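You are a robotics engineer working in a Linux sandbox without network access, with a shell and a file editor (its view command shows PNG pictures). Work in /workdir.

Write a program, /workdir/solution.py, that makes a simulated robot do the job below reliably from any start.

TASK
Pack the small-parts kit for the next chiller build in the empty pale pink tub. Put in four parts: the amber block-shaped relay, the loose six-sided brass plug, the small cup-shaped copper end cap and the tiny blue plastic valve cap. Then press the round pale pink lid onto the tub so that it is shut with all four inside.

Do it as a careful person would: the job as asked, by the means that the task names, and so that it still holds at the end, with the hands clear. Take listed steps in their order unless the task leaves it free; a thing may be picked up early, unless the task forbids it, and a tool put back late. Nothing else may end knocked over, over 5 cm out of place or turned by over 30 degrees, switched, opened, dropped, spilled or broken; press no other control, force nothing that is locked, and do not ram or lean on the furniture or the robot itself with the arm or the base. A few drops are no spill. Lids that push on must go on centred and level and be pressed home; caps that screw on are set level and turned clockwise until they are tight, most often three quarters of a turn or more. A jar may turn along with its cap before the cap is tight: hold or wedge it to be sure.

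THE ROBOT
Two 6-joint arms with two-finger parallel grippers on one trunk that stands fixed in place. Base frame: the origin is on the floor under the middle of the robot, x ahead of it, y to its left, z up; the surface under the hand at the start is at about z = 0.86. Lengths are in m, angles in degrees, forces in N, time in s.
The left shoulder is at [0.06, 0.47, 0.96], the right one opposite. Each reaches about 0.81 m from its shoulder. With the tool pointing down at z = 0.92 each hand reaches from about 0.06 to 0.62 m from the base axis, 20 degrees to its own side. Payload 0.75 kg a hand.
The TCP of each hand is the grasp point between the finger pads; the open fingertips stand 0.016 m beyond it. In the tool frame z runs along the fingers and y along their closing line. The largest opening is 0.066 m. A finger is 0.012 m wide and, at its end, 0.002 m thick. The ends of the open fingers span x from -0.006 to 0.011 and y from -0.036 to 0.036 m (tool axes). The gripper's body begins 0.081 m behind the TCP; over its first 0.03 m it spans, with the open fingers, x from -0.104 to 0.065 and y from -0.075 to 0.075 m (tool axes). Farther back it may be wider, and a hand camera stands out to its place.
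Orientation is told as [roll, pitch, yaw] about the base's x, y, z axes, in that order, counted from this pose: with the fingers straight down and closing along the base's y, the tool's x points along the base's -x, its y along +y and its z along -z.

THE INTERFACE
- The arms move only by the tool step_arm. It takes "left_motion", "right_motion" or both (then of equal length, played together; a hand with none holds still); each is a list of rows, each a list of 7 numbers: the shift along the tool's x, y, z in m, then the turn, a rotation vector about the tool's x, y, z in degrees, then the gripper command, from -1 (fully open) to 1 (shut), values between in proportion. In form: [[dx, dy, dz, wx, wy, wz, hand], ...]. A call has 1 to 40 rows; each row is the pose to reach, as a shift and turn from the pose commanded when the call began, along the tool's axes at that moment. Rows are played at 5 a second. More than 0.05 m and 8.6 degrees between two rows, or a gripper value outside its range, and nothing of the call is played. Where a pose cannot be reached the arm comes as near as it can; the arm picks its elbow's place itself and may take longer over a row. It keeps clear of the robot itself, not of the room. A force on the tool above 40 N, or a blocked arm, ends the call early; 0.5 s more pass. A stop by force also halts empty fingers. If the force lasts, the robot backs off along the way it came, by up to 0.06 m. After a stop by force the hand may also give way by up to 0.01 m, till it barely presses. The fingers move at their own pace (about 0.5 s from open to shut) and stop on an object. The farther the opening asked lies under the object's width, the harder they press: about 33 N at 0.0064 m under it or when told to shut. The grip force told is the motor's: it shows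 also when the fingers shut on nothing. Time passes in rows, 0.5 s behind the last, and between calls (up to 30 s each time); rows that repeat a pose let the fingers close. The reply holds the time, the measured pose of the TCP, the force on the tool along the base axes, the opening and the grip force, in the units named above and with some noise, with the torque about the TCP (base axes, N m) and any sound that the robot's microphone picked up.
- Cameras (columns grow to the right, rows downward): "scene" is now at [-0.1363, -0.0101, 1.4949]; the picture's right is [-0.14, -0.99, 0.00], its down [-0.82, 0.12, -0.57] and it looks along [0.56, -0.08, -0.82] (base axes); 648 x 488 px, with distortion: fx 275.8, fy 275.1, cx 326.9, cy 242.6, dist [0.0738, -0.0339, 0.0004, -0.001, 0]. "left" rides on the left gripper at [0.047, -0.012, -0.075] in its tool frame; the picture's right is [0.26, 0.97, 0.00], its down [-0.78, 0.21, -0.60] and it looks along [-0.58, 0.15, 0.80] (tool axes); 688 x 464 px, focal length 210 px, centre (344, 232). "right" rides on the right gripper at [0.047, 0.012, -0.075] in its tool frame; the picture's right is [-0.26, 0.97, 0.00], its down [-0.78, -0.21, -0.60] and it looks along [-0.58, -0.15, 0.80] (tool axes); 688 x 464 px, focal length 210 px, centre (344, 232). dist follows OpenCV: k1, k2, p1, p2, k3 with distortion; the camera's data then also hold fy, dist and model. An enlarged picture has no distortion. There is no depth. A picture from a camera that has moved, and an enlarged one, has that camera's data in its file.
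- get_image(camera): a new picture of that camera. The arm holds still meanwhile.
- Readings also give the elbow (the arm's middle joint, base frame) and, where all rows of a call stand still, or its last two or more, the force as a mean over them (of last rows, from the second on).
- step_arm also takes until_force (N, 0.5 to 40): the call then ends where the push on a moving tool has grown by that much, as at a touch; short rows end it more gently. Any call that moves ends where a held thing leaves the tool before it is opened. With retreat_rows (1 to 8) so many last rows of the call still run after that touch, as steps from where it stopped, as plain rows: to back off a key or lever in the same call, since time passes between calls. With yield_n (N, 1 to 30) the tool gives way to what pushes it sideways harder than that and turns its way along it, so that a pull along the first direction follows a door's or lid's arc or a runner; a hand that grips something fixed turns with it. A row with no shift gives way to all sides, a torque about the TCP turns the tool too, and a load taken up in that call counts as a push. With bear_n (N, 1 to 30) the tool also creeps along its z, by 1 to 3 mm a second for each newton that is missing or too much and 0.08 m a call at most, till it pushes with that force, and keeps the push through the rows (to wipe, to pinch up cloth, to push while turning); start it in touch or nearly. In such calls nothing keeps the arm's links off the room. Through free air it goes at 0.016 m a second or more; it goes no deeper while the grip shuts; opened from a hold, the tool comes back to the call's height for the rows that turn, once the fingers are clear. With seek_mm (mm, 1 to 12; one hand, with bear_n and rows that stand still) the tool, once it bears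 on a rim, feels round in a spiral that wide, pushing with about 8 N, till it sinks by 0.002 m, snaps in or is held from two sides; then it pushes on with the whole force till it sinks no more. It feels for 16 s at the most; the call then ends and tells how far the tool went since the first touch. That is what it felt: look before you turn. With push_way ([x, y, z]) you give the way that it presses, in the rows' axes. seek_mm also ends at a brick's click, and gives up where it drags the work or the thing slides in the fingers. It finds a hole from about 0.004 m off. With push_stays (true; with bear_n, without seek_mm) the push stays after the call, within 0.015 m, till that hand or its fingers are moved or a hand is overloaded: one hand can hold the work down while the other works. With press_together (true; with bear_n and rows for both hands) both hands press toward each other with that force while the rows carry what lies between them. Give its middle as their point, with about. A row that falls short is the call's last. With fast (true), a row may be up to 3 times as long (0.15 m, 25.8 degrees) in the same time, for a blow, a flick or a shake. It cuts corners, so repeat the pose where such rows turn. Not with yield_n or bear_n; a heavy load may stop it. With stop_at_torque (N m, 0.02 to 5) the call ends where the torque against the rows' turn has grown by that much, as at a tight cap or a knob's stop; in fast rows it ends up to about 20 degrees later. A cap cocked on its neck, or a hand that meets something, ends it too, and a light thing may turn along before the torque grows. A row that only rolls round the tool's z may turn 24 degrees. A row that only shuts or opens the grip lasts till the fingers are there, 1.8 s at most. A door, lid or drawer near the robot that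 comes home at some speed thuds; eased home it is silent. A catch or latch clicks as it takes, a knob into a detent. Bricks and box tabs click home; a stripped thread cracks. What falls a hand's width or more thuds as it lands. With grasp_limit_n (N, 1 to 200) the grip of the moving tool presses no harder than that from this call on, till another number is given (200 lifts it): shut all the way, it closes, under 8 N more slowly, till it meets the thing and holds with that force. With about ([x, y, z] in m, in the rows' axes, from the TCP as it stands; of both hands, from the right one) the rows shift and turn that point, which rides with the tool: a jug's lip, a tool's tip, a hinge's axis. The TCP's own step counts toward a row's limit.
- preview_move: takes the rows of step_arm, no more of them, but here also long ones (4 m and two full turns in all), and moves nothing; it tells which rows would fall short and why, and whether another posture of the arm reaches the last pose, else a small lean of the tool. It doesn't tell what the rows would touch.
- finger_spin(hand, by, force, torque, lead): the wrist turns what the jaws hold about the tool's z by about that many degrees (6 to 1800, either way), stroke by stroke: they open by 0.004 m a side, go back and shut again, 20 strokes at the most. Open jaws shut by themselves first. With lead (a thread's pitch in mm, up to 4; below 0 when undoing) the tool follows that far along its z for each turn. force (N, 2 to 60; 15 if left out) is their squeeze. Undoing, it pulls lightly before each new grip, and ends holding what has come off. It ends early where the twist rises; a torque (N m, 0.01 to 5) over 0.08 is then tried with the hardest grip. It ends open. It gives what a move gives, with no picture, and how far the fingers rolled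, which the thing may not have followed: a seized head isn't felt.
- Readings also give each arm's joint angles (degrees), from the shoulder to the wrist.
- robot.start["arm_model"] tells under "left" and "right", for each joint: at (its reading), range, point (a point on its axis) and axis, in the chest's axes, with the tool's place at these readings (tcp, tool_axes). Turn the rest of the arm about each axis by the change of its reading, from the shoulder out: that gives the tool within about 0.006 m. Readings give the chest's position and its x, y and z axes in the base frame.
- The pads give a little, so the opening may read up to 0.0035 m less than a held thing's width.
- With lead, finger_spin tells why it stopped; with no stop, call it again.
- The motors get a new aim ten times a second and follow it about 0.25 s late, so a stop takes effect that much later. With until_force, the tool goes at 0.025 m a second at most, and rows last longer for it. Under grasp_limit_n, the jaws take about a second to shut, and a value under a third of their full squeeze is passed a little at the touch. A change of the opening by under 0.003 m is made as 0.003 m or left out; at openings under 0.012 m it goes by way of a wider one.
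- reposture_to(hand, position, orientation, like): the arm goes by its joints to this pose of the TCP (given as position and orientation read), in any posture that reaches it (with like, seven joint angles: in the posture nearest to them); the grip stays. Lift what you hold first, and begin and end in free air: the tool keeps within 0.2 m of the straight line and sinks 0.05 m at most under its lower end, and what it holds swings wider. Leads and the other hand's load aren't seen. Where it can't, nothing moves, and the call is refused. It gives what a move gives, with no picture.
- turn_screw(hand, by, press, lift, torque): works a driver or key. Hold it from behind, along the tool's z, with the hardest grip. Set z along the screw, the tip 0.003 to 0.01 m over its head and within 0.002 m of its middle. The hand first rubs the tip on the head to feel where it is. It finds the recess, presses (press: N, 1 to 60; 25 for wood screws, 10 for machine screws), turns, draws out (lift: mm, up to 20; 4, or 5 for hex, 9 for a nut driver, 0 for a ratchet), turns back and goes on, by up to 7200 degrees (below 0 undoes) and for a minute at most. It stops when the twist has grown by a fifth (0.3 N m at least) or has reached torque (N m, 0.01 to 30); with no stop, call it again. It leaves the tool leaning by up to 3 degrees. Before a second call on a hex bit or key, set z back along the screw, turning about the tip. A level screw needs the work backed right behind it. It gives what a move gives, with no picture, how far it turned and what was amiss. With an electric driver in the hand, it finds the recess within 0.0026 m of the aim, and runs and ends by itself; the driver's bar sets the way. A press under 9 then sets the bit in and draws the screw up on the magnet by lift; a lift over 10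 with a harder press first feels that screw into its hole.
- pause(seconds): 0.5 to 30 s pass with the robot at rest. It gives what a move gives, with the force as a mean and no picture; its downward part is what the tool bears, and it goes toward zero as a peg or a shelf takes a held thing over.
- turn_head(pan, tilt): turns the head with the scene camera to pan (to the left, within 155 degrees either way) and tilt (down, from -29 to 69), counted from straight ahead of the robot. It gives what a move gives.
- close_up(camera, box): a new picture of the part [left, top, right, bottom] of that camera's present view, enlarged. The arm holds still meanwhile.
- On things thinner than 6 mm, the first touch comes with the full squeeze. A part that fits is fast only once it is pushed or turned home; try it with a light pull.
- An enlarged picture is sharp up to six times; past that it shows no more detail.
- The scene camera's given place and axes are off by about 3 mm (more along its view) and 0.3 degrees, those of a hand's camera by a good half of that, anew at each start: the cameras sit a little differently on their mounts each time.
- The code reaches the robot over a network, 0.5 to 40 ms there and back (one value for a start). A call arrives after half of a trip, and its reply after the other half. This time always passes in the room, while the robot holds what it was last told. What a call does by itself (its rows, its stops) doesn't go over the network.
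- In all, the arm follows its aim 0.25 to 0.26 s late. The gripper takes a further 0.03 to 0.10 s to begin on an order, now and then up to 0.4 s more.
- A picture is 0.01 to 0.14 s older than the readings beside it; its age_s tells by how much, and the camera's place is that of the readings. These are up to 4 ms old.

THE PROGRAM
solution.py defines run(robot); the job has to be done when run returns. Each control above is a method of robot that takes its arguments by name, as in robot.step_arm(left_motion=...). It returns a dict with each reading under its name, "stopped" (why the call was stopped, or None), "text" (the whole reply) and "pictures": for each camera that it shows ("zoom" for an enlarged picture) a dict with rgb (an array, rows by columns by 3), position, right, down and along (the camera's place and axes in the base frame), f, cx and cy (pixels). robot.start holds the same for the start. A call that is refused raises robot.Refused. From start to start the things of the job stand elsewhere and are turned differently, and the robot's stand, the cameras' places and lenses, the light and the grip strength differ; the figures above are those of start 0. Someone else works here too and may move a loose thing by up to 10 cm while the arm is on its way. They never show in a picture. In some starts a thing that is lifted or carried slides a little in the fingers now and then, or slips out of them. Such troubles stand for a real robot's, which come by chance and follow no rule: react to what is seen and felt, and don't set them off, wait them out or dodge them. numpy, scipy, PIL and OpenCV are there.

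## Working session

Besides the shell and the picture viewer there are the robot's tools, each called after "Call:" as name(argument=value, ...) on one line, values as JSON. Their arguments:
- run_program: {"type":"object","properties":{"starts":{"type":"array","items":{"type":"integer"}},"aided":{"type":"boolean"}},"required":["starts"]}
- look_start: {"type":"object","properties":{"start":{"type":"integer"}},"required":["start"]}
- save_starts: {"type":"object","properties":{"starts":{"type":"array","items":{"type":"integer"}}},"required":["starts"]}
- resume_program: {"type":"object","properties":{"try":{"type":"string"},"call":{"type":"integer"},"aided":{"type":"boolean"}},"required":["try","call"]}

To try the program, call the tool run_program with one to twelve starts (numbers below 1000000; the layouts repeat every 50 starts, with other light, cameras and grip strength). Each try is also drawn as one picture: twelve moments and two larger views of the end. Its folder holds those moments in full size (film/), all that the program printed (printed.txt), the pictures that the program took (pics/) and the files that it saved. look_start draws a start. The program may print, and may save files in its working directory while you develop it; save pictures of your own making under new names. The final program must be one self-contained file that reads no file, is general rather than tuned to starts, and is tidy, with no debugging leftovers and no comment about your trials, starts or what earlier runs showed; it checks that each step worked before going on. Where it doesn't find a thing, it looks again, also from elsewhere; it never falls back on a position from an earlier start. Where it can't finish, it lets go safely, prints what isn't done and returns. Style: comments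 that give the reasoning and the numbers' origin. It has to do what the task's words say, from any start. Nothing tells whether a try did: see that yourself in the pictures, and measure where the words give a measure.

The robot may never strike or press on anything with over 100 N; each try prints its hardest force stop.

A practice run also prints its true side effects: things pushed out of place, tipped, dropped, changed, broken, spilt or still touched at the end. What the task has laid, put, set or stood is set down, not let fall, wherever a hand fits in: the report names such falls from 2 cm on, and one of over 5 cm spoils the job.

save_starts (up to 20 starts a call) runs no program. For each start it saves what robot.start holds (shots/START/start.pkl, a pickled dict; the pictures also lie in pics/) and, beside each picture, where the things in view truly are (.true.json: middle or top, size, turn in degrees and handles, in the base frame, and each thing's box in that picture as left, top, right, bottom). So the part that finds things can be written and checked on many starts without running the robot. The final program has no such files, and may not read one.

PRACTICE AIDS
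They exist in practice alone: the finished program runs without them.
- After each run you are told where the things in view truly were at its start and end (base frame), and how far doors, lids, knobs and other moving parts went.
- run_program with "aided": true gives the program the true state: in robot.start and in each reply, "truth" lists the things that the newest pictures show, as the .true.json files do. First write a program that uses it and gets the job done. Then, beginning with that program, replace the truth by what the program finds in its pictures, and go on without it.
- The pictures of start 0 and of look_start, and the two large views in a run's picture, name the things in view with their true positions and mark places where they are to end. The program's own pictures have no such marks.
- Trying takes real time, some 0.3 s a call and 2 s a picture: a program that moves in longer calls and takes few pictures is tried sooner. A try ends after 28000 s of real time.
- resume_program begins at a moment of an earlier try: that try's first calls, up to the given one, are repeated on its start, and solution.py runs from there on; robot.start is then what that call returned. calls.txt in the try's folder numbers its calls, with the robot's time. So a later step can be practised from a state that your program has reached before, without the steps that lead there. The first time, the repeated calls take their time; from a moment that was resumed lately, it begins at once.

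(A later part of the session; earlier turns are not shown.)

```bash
        for poses in zip(*aims.values()):
            legs = {arm: (pose.p - last[arm].p, spin_of(pose.R @ last[arm].R.T)) for arm, pose in zip(aims, poses)}
            parts = 1 + int(max(max(np.linalg.norm(d) / 0.048, np.linalg.norm(w) / 8.3) for d, w in legs.values()))
            for arm, (d, w) in legs.items():
                rows[arm] += [Pose(last[arm].p + d * t, spin(w * t) @ last[arm].R)
                              for t in np.arange(1, parts + 1) / parts]
            last = dict(zip(aims, poses))
        for first in range(0, max(map(len, rows.values())), 40):
            motion = {}
            for arm in aims:
                grip = 1 - 2 * arm.opening / JAW
                batch = rows[arm][first:first + 40]
                motion[arm.side + "_motion"] = [
                    [*map(float, arm.aim.local(pose.p)), *map(float, spin_of(arm.aim.R.T @ pose.R)), float(grip)]
                    for pose in batch]
                arm.aim = batch[-1]
            stopped = self.note(self.robot.step_arm(**motion, **options))["stopped"]
            if stopped:  # by force, or since a held thing has slipped out; the robot then aims where it stands
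                for arm in aims:
                    arm.aim = arm.read
                raise Mishap(stopped)

    def move(self, goals, step=0.03, learn=True, relax=True):
        """Move the arms together to their goals, by step a row. Moves that may touch something must not learn."""
        steps = 1
        for arm, goal in goals.items():
            # 230 degrees count as a metre, so that a usual step turns a joint by less than a row may.
            way = max(np.linalg.norm(goal.p - arm.pose.p), arm.swing(goal) / 230)
            steps = max(steps, int(np.ceil(way / step)))
        self.play({arm: arm.plan(goal, steps, relax) for arm, goal in goals.items()})
        if learn:
            for arm in goals:
                arm.learn()

    def settle(self, goals, within=0.0015, step=0.02):
        """Move, and correct up to three times, till the hands are as near to their goals as friction allows."""
        for _ in range(4):
            goals = {arm: goal for arm, goal in goals.items()
                     if np.linalg.norm(goal.p - arm.pose.p) > within
                     or np.linalg.norm(spin_of(goal.R @ arm.pose.R.T)) > 1.5}
            if goals:
                self.move(goals, step)

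    def jaws(self, arm, opening, **options):
        """Open or shut the fingers on the spot; four rows cover their delay and travel."""
        arm.opening = opening
        self.play({arm: [arm.aim] * 4}, **options)
E
cat > src/b_see.py <<'E'


# ---------------------------------------------------------------------------------------------------- the things

def ring(radius, z, count=32):
    """Points of a level circle."""
    return np.array([at(radius * compass(a), z) for a in np.arange(count) * 360 / count])


def oblong(x, y, z):
    """Points of a level rectangle of these half sides, with corners rounded by 2 mm."""
    corners = [(x - 0.002, y), (x, y - 0.002)]
    return np.array([[i * a, j * b, z] for a, b in corners for i in (1, -1) for j in (1, -1)])


AROUND = ring(1, 0, 48)[:, :2]  # the directions in which outlines are compared
UPRIGHT = (0, 0)


class Thing:
    """A thing's colour and convex shape, and where it is known to be (pose is None while that is unknown).

    hold tells how far under its top an upright part is gripped. rests are the ways that it may lie on the bench,
    as turns about its x and y: a part that has slipped need not land upright.
    """

    def __init__(self, name, colour, layers, hold=None, rests=(UPRIGHT,)):
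        self.name, self.colour, self.hold, self.rests = name, colour, hold, rests
        self.shape = np.vstack(layers)
        self.round, self.big = len(layers[0]) > 8, np.ptp(self.shape, axis=0).max() > 0.04
        # The score that a sighting needs. The smaller a shape, the more easily clutter resembles it.
        self.sure = 0.4 if colour == "pink" else 0.5 if self.big else 0.6
        self.pose, self.rest = None, UPRIGHT
        self.rivals = []  # other readings of the same outline, until a second view decides

    def resting(self, x, y, yaw=0.0, rest=UPRIGHT):
        """Its pose when it lies on the bench in this way."""
        R = turn("xyz", [*rest, 0 if self.round and rest[0] != 90 else yaw])
        return Pose([x, y, BENCH - min((self.shape @ R[2]).min(), 0)], R)

    @property
    def points(self):
        return self.pose.place(self.shape)

    @property
    def middle(self):
        return (self.points.min(0) + self.points.max(0)) / 2

    @property
    def top(self):
        return self.points[:, 2].max()

    def width(self, toward):
        return np.ptp(self.points @ compass(toward))

    def gaps(self, points):
        """How far each point is beside or above it."""
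        sideways = points[..., :2] @ AROUND[::2].T - (self.points[:, :2] @ AROUND[::2].T).max(0)
        return np.maximum(sideways.max(-1), points[..., 2] - self.top)


# Here and below, the things' sizes are as measured on them.
TUB_RADIUS, TUB_FOOT, TUB_HEIGHT, LID_RADIUS, LID_HEIGHT = 0.053, 0.048, 0.094, 0.056, 0.012
BORE, TAPER = 0.0495, (TUB_RADIUS - TUB_FOOT) / TUB_HEIGHT  # inner radius at the rim, and the wall's slope
RIM, FLOOR = BENCH + TUB_HEIGHT, BENCH + 0.004
SEAT = RIM - 0.0075  # the shut lid's lower edge


def things_of_the_job():
    """Tub, lid, both together, and the parts in the task's order."""
    ways = (UPRIGHT, (90, 0), (180, 0))
    return (
        Thing("tub", "pink", [ring(TUB_FOOT, 0, 72), ring(TUB_RADIUS, TUB_HEIGHT, 72)]),
        Thing("lid", "pink", [ring(LID_RADIUS, 0, 72), ring(LID_RADIUS, LID_HEIGHT, 72)]),
        Thing("shut tub", "pink", [ring(TUB_FOOT, 0, 72), ring(LID_RADIUS, SEAT - BENCH, 72),
                                   ring(LID_RADIUS, SEAT - BENCH + LID_HEIGHT, 72)]),
        Thing("relay", "yellow", [oblong(0.0165, 0.0135, 0.004), oblong(0.0170, 0.0140, 0.039),
                                  oblong(0.0155, 0.0125, 0.043)], 0.010, (UPRIGHT, (90, 0), (0, 90))),
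        Thing("brass plug", "yellow", [ring(0.0129, 0.001), ring(0.0129, 0.0075), ring(0.0086, 0.021)], 0.003, ways),
        Thing("copper end cap", "orange", [ring(0.0106, 0.001), ring(0.0118, 0.022)], 0.008, ways[:2]),
        Thing("blue valve cap", "blue", [ring(0.010, 0.001), ring(0.010, 0.011), ring(0.0086, 0.019)], 0.006, ways))


# ---------------------------------------------------------------------------------------------------- seeing

Sighting = namedtuple("Sighting", "score pose rest middle")


def merit(sighting):
    """A small part has much the same outline whichever way it lies, and upright is the likeliest."""
    return sighting.score + 0.15 * (sighting.rest == UPRIGHT and sighting.score > 0)


class Picture:
    """A picture without distortion, with its camera and a mask for each colour that matters."""

    def __init__(self, shot):
        self.rgb, self.f = shot["rgb"], shot["f"]
        self.centre = np.array([shot["cx"], shot["cy"]]) - 0.5
        self.eye = Pose(shot["position"], np.column_stack([shot["right"], shot["down"], shot["along"]]))
        # In logarithms, brightness and colour cast are mere offsets. The pale bench top serves as the white.
        red, green, blue = cv2.split(np.log(cv2.GaussianBlur(self.rgb.astype(np.float32), (0, 0), 1.0) + 8))
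        a, b = red - green, green - blue
        x, y, _ = self.spot(np.indices(a.shape[::-1]).T, BENCH).T
        middle = ((abs(x - 0.5) < 0.24) & (abs(y) < 0.5)).T
        pale = (middle if middle.mean() > 0.05 else True) & (abs(a) < 0.25) & (abs(b) < 0.25)
        pale &= green > np.percentile(green[pale], 80) - 0.5
        # Tub and lid are pale too and may fill much of the view; the bench is the least pink of what is pale.
        bench = pale & (abs(a - b - np.percentile((a - b)[pale], 25)) < 0.04)
        a, b, self.light = (c - np.median(c[bench]) for c in (a, b, green))
        hue, depth = np.degrees(np.arctan2(b, a)) % 360, np.hypot(a, b)
        self.bare = (abs(self.light) < 0.5) & (abs(a - b) < 0.05) & (depth < 0.1)
        # The limits lie round the things' measured colours. Amber and brass share the hues from 66 to 81, yellow
        # plastic begins at 87, and copper is paler where it shines. Dark and large is a finger or an arm.
        self.masks = {"yellow": (depth > 0.17) & (depth < 1) & (hue > 55) & (hue < 86) & (self.light > -1.2),
                      "orange": (depth > np.where(self.light > -0.15, 0.13, 0.22)) & (hue > 15) & (hue < 58),
                      "blue": (depth > 0.28) & (hue > 215) & (hue < 262),
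                      "pink": (a - b > 0.065) & (hue > 265) & (depth < 0.35) & (self.light > -1.2),
                      "dark": (self.light < -0.9) & (depth < 0.3)}
        for colour, mask in self.masks.items():
            side = 9 if colour == "dark" else 3
            self.masks[colour] = cv2.morphologyEx(mask.astype(np.uint8), cv2.MORPH_OPEN, np.ones((side, side)))
        _, labels, stats, _ = cv2.connectedComponentsWithStats(self.masks["dark"])
        self.masks["dark"] &= stats[labels, cv2.CC_STAT_AREA] > 4000

    def pixels(self, points, eye=None):
        """Where points show in the picture."""
        local = (eye or self.eye).local(points)
        return self.centre + self.f * local[..., :2] / np.maximum(local[..., 2:], 1e-3)

    def pixel_index(self, points):
        """The same as columns and rows inside the picture."""
        return np.clip(self.pixels(points), 0, np.array(self.light.shape[::-1]) - 1).round().astype(int).T

    def spot(self, pixel, z):
        """Where a pixel's line of sight comes down to height z."""
        ray = (pixel - self.centre) / self.f @ self.eye.R.T[:2] + self.eye.R[:, 2]
        return self.eye.p + ray * (z - self.eye.p[2]) / np.minimum(ray[..., 2:], -1e-3)

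    def pixel_size(self, point):
        return max(self.eye.local(point)[2], 0.02) / self.f

    def spans(self, points):
        """How far the outline of these points reaches in each direction of AROUND."""
        return (self.pixels(points) @ AROUND.T).max(0)

    def silhouette(self, points, grown):
        """Mask of a convex shape with a margin round it."""
        mask, points = np.zeros(self.light.shape, np.uint8), points[self.eye.local(points)[:, 2] > 0.01]
        if len(points):
            hull = cv2.convexHull(self.pixels(points).round().astype(np.int32))
            cv2.fillConvexPoly(mask, hull, 1)
            cv2.polylines(mask, [hull], True, 1, 1 + int(2 * grown / self.pixel_size(points.mean(0))))
        return mask

    def hides(self, front, thing):
        """Whether front may cover a good part of thing."""
        u, v = self.pixel_index(thing.middle)
        return self.silhouette(front.points, 0.015)[v, u]

    def outlines(self, mask, thing):
        """Each blob's outline, alone and with its smaller neighbours, since a glint or a print can split a thing."""
        blobs = [blob[:, 0] for blob in cv2.findContours(mask, cv2.RETR_EXTERNAL, cv2.CHAIN_APPROX_NONE)[0]
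                 if len(blob) > 15]
        for blob in blobs:
            yield blob
            span = 0.9 * np.ptp(thing.shape, axis=0).max() / self.pixel_size(self.spot(blob.mean(0), BENCH))
            pieces = [other for other in blobs if np.linalg.norm(other.mean(0) - blob.mean(0)) < span]
            if len(pieces) > 1 and len(blob) == max(map(len, pieces)):
                yield np.vstack(pieces)

    def find(self, thing, rest=UPRIGHT, near=None, within=0.0, behind=None):
        """The best sighting of a thing that lies in this way, anywhere or only within a distance of near.

        behind is a shape that may stand in front of it. An outline says nothing where it meets that shape, the
        picture's border or something else that may hide the thing.
        """
        mask, hidden = self.masks[thing.colour], np.pad(self.masks["dark"][1:-1, 1:-1], 1, constant_values=1)
        if thing.colour != "pink":
            hidden |= cv2.erode(self.masks["pink"], np.ones((3, 3)))
        if thing.colour != "blue":
            hidden |= self.masks["blue"]
        cover = np.zeros_like(mask) if behind is None else self.silhouette(behind, 0.003)
        if near is not None:
            points = thing.resting(0, 0, 0, rest).place(thing.shape)
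            cover |= 1 - self.silhouette(points + at(near - points.mean(0), 0), within + 0.005)
        mask, hidden = mask & ~cover, cv2.dilate(hidden | cover, np.ones((9, 9)))
        best, height = Sighting(0.0, None, rest, None), BENCH + thing.shape[:, 2].max() / 2
        for outline in self.outlines(mask, thing):
            middle = (outline.min(0) + outline.max(0)) / 2
            guess = self.spot(middle, height)
            if not (0.15 < guess[0] < 0.8 and abs(guess[1]) < 0.5):  # off the bench in front of the robot
                continue
            if near is not None and apart(guess, near) > within + np.ptp(thing.shape[:, 0]):
                continue
            touch = outline[(outline @ AROUND.T).argmax(0)]
            # A contour runs through the middles of the outermost pixels; the edge is nearly half a pixel beyond.
            reach, free = (touch * AROUND).sum(1) + 0.4, hidden[touch[:, 1], touch[:, 0]] == 0
            spans = self.spans(thing.resting(*guess[:2]).place(thing.shape))
            if not 0.5 < reach.mean() / spans.mean() < 1.8:  # far too small or too large to be worth a fit
                continue
            guesses = [guess]
            if thing.colour == "pink" and abs(reach.mean() / spans.mean() - 1) > 0.08:
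                # Tub and lid may run into one blob: also try the thing against each side of it.
                guesses += [self.spot(middle + (reach[k] - spans[k]) * AROUND[k], height) for k in range(0, 48, 8)]
            yaws = range(0, 360, 60) if 90 in rest else [0] if thing.round else [0, 60, 120]
            for guess, yaw in product(guesses, yaws):
                start = guess - thing.resting(0, 0, yaw, rest).place(thing.shape).mean(0)
                sighting = self.fit(thing, rest, [*start[:2], yaw], reach, free)
                if sighting.score > best.score and (near is None or apart(sighting.middle, near) < within):
                    best = sighting
        return best

    def fit(self, thing, rest, v, reach, free):
        """Fit v = (x, y, yaw) to an outline's reach.

        The score is the share of directions in which shape and outline agree, less the share in which the shape
        stands out where nothing hides it.
        """
        size = self.pixel_size(at(v, BENCH + thing.shape[:, 2].max() / 2))
        slack = 0.0004 + 0.7 * size  # the shape's own error and the blur of an edge

        def gaps(v):
            gap = (self.spans(thing.resting(*v, rest).place(thing.shape)) - reach) * size / slack
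            return np.where(free, gap, np.minimum(gap, 0))

        for scale in (3, 1):
            v = least_squares(gaps, v, loss="cauchy", f_scale=scale, x_scale=[1, 1, 3000], max_nfev=20).x
        # Pale pink on a pale bench has a less sure edge than the other colours.
        gap, pose = gaps(v) / (1.7 if thing.colour == "pink" else 1), thing.resting(*v, rest)
        return Sighting(np.mean(free / (1 + gap ** 4)) - np.mean(gap > 2), pose, rest, pose.place(thing.shape).mean(0))


class BenchMap:
    """The bench top from above, as the scene camera shows it: its specks, and where nothing stands on it."""

    # Cells of about one enlarged pixel, over the 0.6 by 0.9 m that the hands work in.
    CELL, CORNER, SHAPE = 0.0006, np.array([0.15, -0.45, BENCH]), (1000, 1500)

    def __init__(self, pictures):
        self.marks, self.known = np.zeros((2, *self.SHAPE), np.float32)
        for picture in pictures:
            marks, known = self.specks(picture, picture.eye, self.CORNER, self.SHAPE)
            self.marks += marks
            self.known += known
        self.marks /= np.maximum(self.known, 1)
        self.eye = pictures[0].eye.p
        self.bare = cv2.morphologyEx((self.known > 0).astype(np.uint8), cv2.MORPH_CLOSE, np.ones((21, 21)))
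        # The bench begins behind the last of the near rows that is mostly not bare. Its edge is no obstacle.
        front = np.flatnonzero(self.bare[:300, 250:-250].mean(1) < 0.5).max(initial=0)
        self.edge = self.CORNER[0] + self.CELL * front + 0.014  # with a margin for what is set down there
        self.bare[:front + 50] = 1
        self.room = None

    def cells(self, points):
        cells = np.clip((points - self.CORNER)[..., :2] / self.CELL, 0, np.array(self.SHAPE) - 1).astype(np.int32)
        return cells[..., 0], cells[..., 1]

    def beyond(self, points):
        """Where the scene camera's lines of sight through these points meet the bench."""
        return self.eye + (points - self.eye) * (BENCH - self.eye[2]) / (points[..., 2:] - self.eye[2])

    def leave_out(self, things):
        """Clear the job's things, which will move, and stains under 1 cm across: the rest is to be kept clear of."""
        for thing in things:
            hull = cv2.convexHull(np.column_stack(self.cells(self.beyond(thing.points))[::-1]))
            cv2.polylines(cv2.fillConvexPoly(self.bare, hull, 1), [hull], True, 1, 30)
        _, labels, stats, _ = cv2.connectedComponentsWithStats(1 - self.bare)
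        self.bare[stats[labels, cv2.CC_STAT_AREA] * self.CELL ** 2 < 0.01 ** 2] = 1
        self.room = self.CELL * cv2.distanceTransform(self.bare, cv2.DIST_L2, 3)

    def gaps(self, points):
        """Room round each point. With no depth to go by, it is free if the bench under it or behind it is bare."""
        return np.maximum(self.room[self.cells(points)], self.room[self.cells(self.beyond(points))])

    def specks(self, picture, eye, corner, shape):
        """A picture's bare bench on the map's cells, and where there is any.

        Only detail of 1 to 3 mm is kept, and cut off at 3 per cent, so that shadows and edges count for little.
        """
        lens = np.array([[picture.f, 0, picture.centre[0]], [0, picture.f, picture.centre[1]], [0, 0, 1]])
        warp = lens @ eye.R.T @ np.column_stack([[0, self.CELL, 0], [self.CELL, 0, 0], corner - eye.p])
        light, bare = (cv2.warpPerspective(layer, warp, shape[::-1], flags=cv2.INTER_LINEAR | cv2.WARP_INVERSE_MAP)
                       for layer in (picture.light, picture.bare.astype(np.float32)))
        known = cv2.erode((cv2.blur(bare, (5, 5)) > 0.6).astype(np.uint8), np.ones((11, 11))).astype(np.float32)
        fine, broad = (cv2.GaussianBlur(light * known, (0, 0), s) / (cv2.GaussianBlur(known, (0, 0), s) + 1e-6)
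                       for s in (1.7, 5))
        return np.clip(fine - broad, -0.03, 0.03) * known, known

    def place(self, picture, eye, before):
        """The arm's error with which a hand's picture lies on the map, or None if too little of it matches.

        eye(error) gives the camera's pose for an error, and before is the error as last known.
        """
        start, half = eye(before), 25  # patches of 3 cm hold enough specks to match in one place only
        middle = ((start.p + 0.08 * start.R[:, 2] - self.CORNER) / self.CELL).astype(int)
        window = tuple(slice(max(c - 400, 0), max(c + 400, 200)) for c in middle[:2])
        corner, marks = self.CORNER + self.CELL * np.array([window[0].start, window[1].start, 0]), self.marks[window]
        x, y = (c + self.CELL * np.arange(n) for c, n in zip(corner - start.p, marks.shape))
        # Past 0.32 m a pixel of the hand's camera (210 px focal length) is coarser than the specks.
        near = (self.known[window] > 0) & (x[:, None] ** 2 + y ** 2 < 0.32 ** 2 - (start.p[2] - BENCH) ** 2)
        v = before
        for search in (55, 14, 6):  # in cells; the first covers the 6 degrees by which the hand may be off
            seen, known = self.specks(picture, eye(v), corner, marks.shape)
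            share, edge = cv2.blur(known * near, (2 * half, 2 * half)), half + search
            starts, spots = [], []
            for i, j in product(*(range(edge, size - edge, half) for size in known.shape)):
                if share[i, j] > 0.75:
                    match = cv2.matchTemplate(marks[i - edge:i + edge, j - edge:j + edge],
                                              seen[i - half:i + half, j - half:j + half], cv2.TM_CCOEFF_NORMED)
                    _, score, _, (dj, di) = cv2.minMaxLoc(match)
                    if score > 0.45:
                        starts.append(corner + self.CELL * np.array([i, j, 0]))
                        spots.append(starts[-1] + self.CELL * np.array([di - search, dj - search, 0]))
            if len(spots) < 10:
                return None
            pixels = picture.pixels(np.array(starts), eye(v))

            def misses(w):  # in pixels; a change of 2 mm or degrees weighs as one, to hold what the view leaves open
                return np.r_[(picture.pixels(np.array(spots), eye(w)) - pixels).ravel(), (w - before) / 2]

            for scale in (10, 4, 1) if search > 20 else (1,):
                fit = least_squares(misses, v, loss="cauchy", f_scale=scale)
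                v = fit.x
        # Six unknowns: a dozen patches do not agree within 1.5 pixels by chance.
        agree = np.linalg.norm(fit.fun[:-6].reshape(-1, 2), axis=1) < 1.5
        self.dev = (v, len(agree), agree.sum())
        return v if agree.sum() >= max(12, 0.35 * len(agree)) else None
E
cat > src/c_plan.py <<'E'


# ---------------------------------------------------------------------------------------------------- planning

# The gripper in its tool frame, after the robot's description and as measured in the hands' pictures.
# A finger, from its root to its end: z, least and greatest x, thickness.
FINGER = np.array([(-0.068, -0.022, 0.022, 0.027), (-0.045, -0.026, 0.026, 0.025),
                   (-0.032, -0.021, 0.024, 0.023), (0.017, -0.004, 0.009, 0.003)])
PAD = np.array([0.0025, 0.0, 0.010])  # the point that is set on a part: mid finger, 7 mm short of the end


def fingers(opening):
    """Points along the fingers' outer edges."""
    points = []
    for z in np.linspace(FINGER[0, 0], FINGER[-1, 0], 18):
        low, high, thick = (np.interp(z, FINGER[:, 0], FINGER[:, k]) for k in (1, 2, 3))
        points += product((low, high), (opening / 2 + thick, -opening / 2 - thick), [z])
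    return np.array(points)


def plate(low, high, half, z):
    """Points 7 mm apart at most, over x from low to high and y from -half to half."""
    xs, ys = (np.linspace(a, b, int((b - a) / 0.007) + 2) for a, b in ((low, high), (-half, half)))
    return np.array(list(product(xs, ys, [z])))


# The undersides of the fingers' rail, the camera, and the housing before, behind and above them.
BODY = np.vstack([plate(-0.02, 0.02, 0.075, -0.075), plate(0.033, 0.061, 0.026, -0.06),
                  plate(0.058, 0.065, 0.026, -0.085), plate(-0.104, -0.02, 0.025, -0.085),
                  plate(0.04, 0.045, 0.045, -0.15)])

TRAVEL = 1.02  # the TCP's height between places: a held relay then clears the rim by 2 cm
NEAR = 0.04  # the last look is taken this far short of a grip, with the fingertips still clear of the thing
PINCH_OPENING = 0.046  # 2 cm to spare on either side of the tub's wall

# The lid is held from left and right, by two fingertips a side, which centre it as two V-blocks would.
LID_OPENING = 0.055  # about the lid's radius, which sets the tips 30 degrees to either side
LID_TILT = 28  # the hands lean apart by this, so that their housings clear each other
LID_REACH = 0.058  # from the lid's axis to a TCP: 0.049 to the tips, which lead the TCP by 0.009 when pressed
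TIP_DROP = 0.019  # a fingertip's lowest corner under the TCP, from FINGER at that tilt
CARRY = RIM + 0.018  # height of the carried lid's lower edge


def hover(arm, pose):
    """The pose at travelling height over this one."""
    return arm.within_reach(pose.at_height(max(TRAVEL, pose.p[2])))


def grid(xs, ys, cell):
    """Spots on the bench over a range of x and one of y."""
    return [np.array([x, y, BENCH]) for x, y in product(*(np.arange(a, b + cell / 2, cell) for a, b in (xs, ys)))]


def clasp(arms, lid, half=LID_REACH):
    """Poses of both hands beside a lid whose underside has this pose, with the tips 2 mm over its lower edge."""
    return {arm: Pose(lid.place([0, arm.sign * half, TIP_DROP + 0.002]), lid.R @ leaning(-90 * arm.sign, LID_TILT))
            for arm in arms}


class Planner:
    """Chooses grips and places. Reach and room are hard limits; the weights of the costs only rank what is left."""

    def __init__(self, arms, tub, lid, parts):
        self.arms, self.tub, self.lid, self.parts = arms, tub, lid, parts
        self.bench = None
        self.filled = np.zeros((0, 3))  # spots in the tub where parts lie, from its axis
        self.troubles, self.ease, self.chance = 0, 0, np.random.default_rng(0)

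    def impasse(self, why):
        """Nothing was found: the next search may do with smaller margins."""
        self.ease = min(self.ease + 1, 3)
        return Mishap(why)

    def whim(self):
        """A cost by chance that grows with the troubles, so that what has failed is not simply done again."""
        return self.chance.uniform(0, 0.3 * min(self.troubles, 4))

    def loose(self, *but):
        return [thing for thing in (self.tub, self.lid, *self.parts) if thing.pose and thing not in but]

    def gaps(self, points, *but):
        """Room round each point, to the clutter and to the job's things but those named."""
        return np.min([self.bench.gaps(points)] + [thing.gaps(points) for thing in self.loose(*but)], axis=0)

    def room(self, arm, pose, opening, *but):
        """The least room round the gripper on its way down from travelling height to this pose."""
        near = pose.backed(NEAR)
        path = np.vstack([np.linspace(pose.p, near.p, 3), np.linspace(near.p, hover(arm, near).p, 4)[1:]])
        cloud = np.vstack([fingers(opening), BODY[::2]]) @ pose.R.T + path[:, None]
        if cloud[..., 2].min() < BENCH + 0.001:
            return 0.0
        return self.gaps(cloud[cloud[..., 2] < RIM + 0.015], *but).min(initial=1)  # the tub is the tallest thing

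    def grip(self, arm, part, *but):
        """Pose and opening for taking a part, or None twice.

        The part is held near its top and across its narrow side, with the fingers leaning back: that lifts the
        camera, which is what meets the tub's rim first, so that the part can go deep.
        """
        pad = at(part.middle, max(part.top - (part.hold if part.rest == UPRIGHT else 0.011), BENCH + 0.012))
        yaw = bearing((part.pose.R @ turn("xyz", [*part.rest, 0]).T)[:, 0])
        ways = []
        for heading, tilt in product(yaw + np.arange(0, 360, 10), [*range(-30, 60, 10), 55]):
            R, width = leaning(heading, tilt), part.width(heading + 90)
            # The relay is held 7 mm off its middle, so that it can be set against the tub's wall.
            pose = Pose(pad + 0.007 * (part.big and width < 0.029) * compass(heading) - R @ PAD, R)
            cost = (arm.strain(pose) + arm.strain(hover(arm, pose.backed(NEAR))) + 0.002 * arm.swing(pose)
                    + 0.03 * abs(tilt + (10 if part.big else 20)) + 200 * width + self.whim())
            if cost < np.inf and width < 0.037 + 0.003 * self.ease:  # the relay's long side, but not its diagonal
                ways.append((cost, pose, min(width + 0.022, JAW)))
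        best = (np.inf, None, None)
        for cost, pose, opening in sorted(ways, key=lambda way: way[0]):
            if cost < best[0]:
                room = self.room(arm, pose, opening, part, *but)
                # 5 mm cover the errors of sight and arm; more is welcome.
                cost += 200 * max(0.018 - room, 0) if room > 0.005 - 0.0015 * self.ease else np.inf
                if cost < best[0]:
                    best = (cost, pose, opening)
        return best[1:]

    def stopover(self, arm, part, grip):
        """The pose that sets a held part down on the nearest clear spot where the hand can point straight down."""
        spots = grid((self.bench.edge + 0.05, 0.58), (-0.34, 0.34), 0.02)
        for spot in sorted(spots, key=lambda spot: apart(spot, part.middle)):
            if apart(spot, arm.shoulder) < 0.53 and self.gaps(spot, part) > 0.05:
                for R in (turn("z", swing) for swing in (0, 30, -30, 60, -60)):
                    pose = Pose(spot + R @ (grip.p - at(part.middle, BENCH - 0.001)), R @ grip.R)
                    if arm.strain(pose) < np.inf and self.room(arm, pose, 0.055, part) > 0.012:
                        return pose
        raise self.impasse(f"there is no room to set the {part.name} down")

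    def way_in(self, arm, part, grip, opening):
        """The pose in the tub at which to let a part go and the length of the way down to it, or None twice."""
        held, centre = grip.local(part.points), at(self.tub.middle, RIM)
        depths = np.arange(0.0, 0.08, 0.002)
        best = (np.inf, None, None)
        for tilt, offset in product(range(-25, 15, 5), (-0.003, 0.0, 0.003)):
            # The tub is round, so the depth is found once for all headings: down along the fingers, till they
            # come near the wall, the housing near the rim, or the part near the floor.
            R = leaning(0, tilt)
            path = offset * R[:, 0] + depths[:, None] * R[:, 2]
            inner, outer = (points @ R.T + path[:, None] for points in (np.vstack([fingers(opening), held]), BODY))
            radius, height = np.linalg.norm(inner[..., :2], axis=-1), inner[..., 2]
            wall = np.hypot(np.maximum(height, 0), np.maximum(BORE + TAPER * np.minimum(height, 0) - radius, 0))
            rim = np.hypot(np.maximum(outer[..., 2], 0), np.linalg.norm(outer[..., :2], axis=-1) - BORE - 0.002)
            fall = RIM - FLOOR + height.min(1)
            k = np.sum(np.minimum.accumulate((wall.min(1) > 0.0025) & (rim.min(1) > 0.006) & (fall > 0.002))) - 1
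            # The fingers are shorter than the tub is deep, so a low part falls a little; never near 5 cm.
            if k < 0 or fall[k] > (0.035 if part.rest == UPRIGHT else 0.042):
                continue
            back = (held @ R[2]).min() / R[2, 2] + 0.012 + depths[k]  # from where the part is 12 mm over the rim
            for frame in (Pose(centre, turn("z", heading)) for heading in range(0, 360, 15)):
                pose = Pose(frame.place(path[k]), frame.R @ R)
                aside = at(pose.place(held.mean(0)) - centre, 0)
                crowd = np.exp(-np.sum((self.filled - aside) ** 2, axis=1) / 0.018 ** 2).sum()
                # Best is a short fall onto free floor, the relay upright, and near the wall on the robot's side,
                # which leaves the most room for the parts to come.
                cost = (arm.strain(pose) + arm.strain(pose.backed(back)) + 0.001 * arm.swing(pose) + self.whim()
                        + 100 * max(fall[k], 0.008) + 0.01 * crowd + 0.03 * part.big * abs(tilt - tilt_of(grip))
                        + (100 if part.big else 30) * (aside[0] / 2 - np.linalg.norm(aside)))
                if cost < best[0]:
                    best = (cost, pose, back)
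                    self.dev = (bearing(pose.R[:, 1]) - 90, tilt, offset, fall[k], crowd / 1000, *aside[:2])
        return best[1:]

    def pinches(self):
        """The ways to take the tub by its wall, as (cost, arm, pose), the best first."""
        ways = []
        for arm, swing, tilt, side in product(self.arms, range(-60, 61, 15), range(0, 70, 10), (90, -90)):
            heading = arm.heading(self.tub.middle) + swing
            height = RIM - 0.004 + 0.00035 * max(tilt - 40, 0)  # a flat finger would foul the curve of the rim
            pose = Pose(at(self.tub.middle + 0.05 * compass(heading + side), height), leaning(heading, tilt))
            cost = 2 * arm.strain(pose) + 0.02 * abs(tilt - 10) + 0.005 * abs(swing) + self.whim()
            if cost < np.inf and self.room(arm, pose, PINCH_OPENING, self.tub) > 0.002:
                ways.append((cost, arm, pose))
        return sorted(ways, key=lambda way: way[0])

    def shift_of_tub(self, ready):
        """Arm, pinch, new spot and lift that take the tub to where ready(margin) holds.

        The best spot is in the middle at the front, where both arms reach with the elbows well bent; it has room
        round it, and nothing on the way to lift the tub over.
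        """
        stands, now, pinches = [], self.tub.pose, self.pinches()
        front = self.bench.edge + TUB_FOOT + 0.008
        home = [max(front, 0.28), 0.0]
        for spot in grid((front, 0.5), (-0.2, 0.2), 0.01):
            room = self.gaps(spot, self.tub) - TUB_RADIUS
            if room > 0.02:
                path = np.linspace(now.p, spot, 15)
                tops = [thing.top for thing in self.loose(self.tub) if thing.gaps(path).min() < TUB_RADIUS + 0.008]
                lift = max(tops + [BENCH]) - BENCH + 0.012
                stands.append((apart(spot, home) + 3 * max(0.06 - room, 0) + 3 * lift, spot, lift))
        for _, spot, lift in sorted(stands, key=lambda stand: stand[0]):
            ways = ((arm, pose, spot, lift) for _, arm, pose in pinches
                    if all(arm.strain(pose.shifted(by)) < limit for by, limit in (
                        (spot - now.p, 0.3), (spot - now.p + lift * UP, 0.3), (lift * UP, np.inf))))
            self.tub.pose = level(spot, BENCH)
            way = pinches and ready(0.02) and next(ways, None)  # 2 cm, for a tub that shifts in the pinch
            self.tub.pose = now
            if way:
                return way
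        raise self.impasse("the tub cannot be brought within reach")

    def serves(self, arm, margin=0.0):
        """Whether the arm reaches down into the tub, with its wrist straight above."""
        return apart(self.tub.middle, arm.shoulder) < 0.57 - margin

    def next_part(self):
        """The first part that can be taken, and the arm: the nearer one, or one that spares moving the tub."""
        for part in self.loose(self.tub, self.lid):
            for arm in sorted(self.arms, key=lambda arm: max(apart(part.middle, arm.shoulder), 0.5)
                              - 0.07 * self.serves(arm)):
                if self.grip(arm, part, self.tub)[0]:
                    return arm, part
        raise self.impasse("no hand can get at the parts that are left")

    def span(self, point):
        """The stretch of the farther arm when both carry the lid over a point."""
        hands = clasp(self.arms, level(point, CARRY)).items()
        return max(arm.stretch(pose) if arm.strain(pose) < np.inf else np.inf for arm, pose in hands)

    def both_reach(self, point, margin):
        # A nearly straight arm is stiff along its length, and could not keep up an even squeeze.
        return self.span(point) + margin < 0.555 + 0.01 * self.ease

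    def can_clasp(self, spot, margin):
        """Whether both hands could come down beside the lid if it lay at this spot."""
        hands = clasp(self.arms, level(spot, BENCH + 0.002), LID_REACH + 0.02).items()
        return (self.gaps(spot, self.lid) > LID_RADIUS + 0.005 + margin and self.both_reach(spot, margin)
                and all(self.room(arm, pose, LID_OPENING, self.lid) > 0.004 + margin / 2 for arm, pose in hands))

    def places_for_lid(self, start):
        """Spots where the lid could be clasped even if it ended 12 mm off, the easiest and nearest first."""
        spots = grid((self.bench.edge + LID_RADIUS, 0.48), (-0.04, 0.04), 0.01)
        return sorted((spot for spot in spots if self.can_clasp(spot, 0.012)),
                      key=lambda spot: max(self.span(spot), 0.52) + 0.05 * apart(spot, start) + self.whim() / 100)

    def push_of_lid(self):
        """Arm, first pose and stroke with which two fingertips slide the lid to such a spot, or None."""
        start = self.lid.pose.p
        spots = self.places_for_lid(start)[:15]
        nearer = min(self.arms, key=lambda arm: apart(start, arm.shoulder))
        if spots and apart(start, nearer.shoulder) > 0.53:  # a far lid may have to be drawn nearer first
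            spots += [start - 0.07 * compass(nearer.heading(start) + swing) for swing in (0, 30, -30)]
        # The hand pushes the lid ahead of it, or is turned round and draws it.
        for (flip, tilt), spot, arm in product(((0, LID_TILT), (0, 10), (180, 10), (180, 25)), spots, self.arms):
            way = bearing(spot - start)
            behind = start - (LID_REACH + 0.02) * compass(way) + (TIP_DROP + 0.002) * UP
            first = Pose(behind, leaning(way + flip, tilt))
            length = apart(spot, start) + 0.02
            path = [first.shifted(along * compass(way)) for along in np.linspace(0, length, 6)]
            if (max(map(arm.strain, path)) < np.inf
                    and self.gaps(np.linspace(start, spot, 12), self.lid).min() > LID_RADIUS + 0.004
                    and all(self.room(arm, pose, LID_OPENING, self.lid) > 0.004 for pose in path)):
                return arm, first, length * compass(way)
        return None
E
```

```text
(no output)
```

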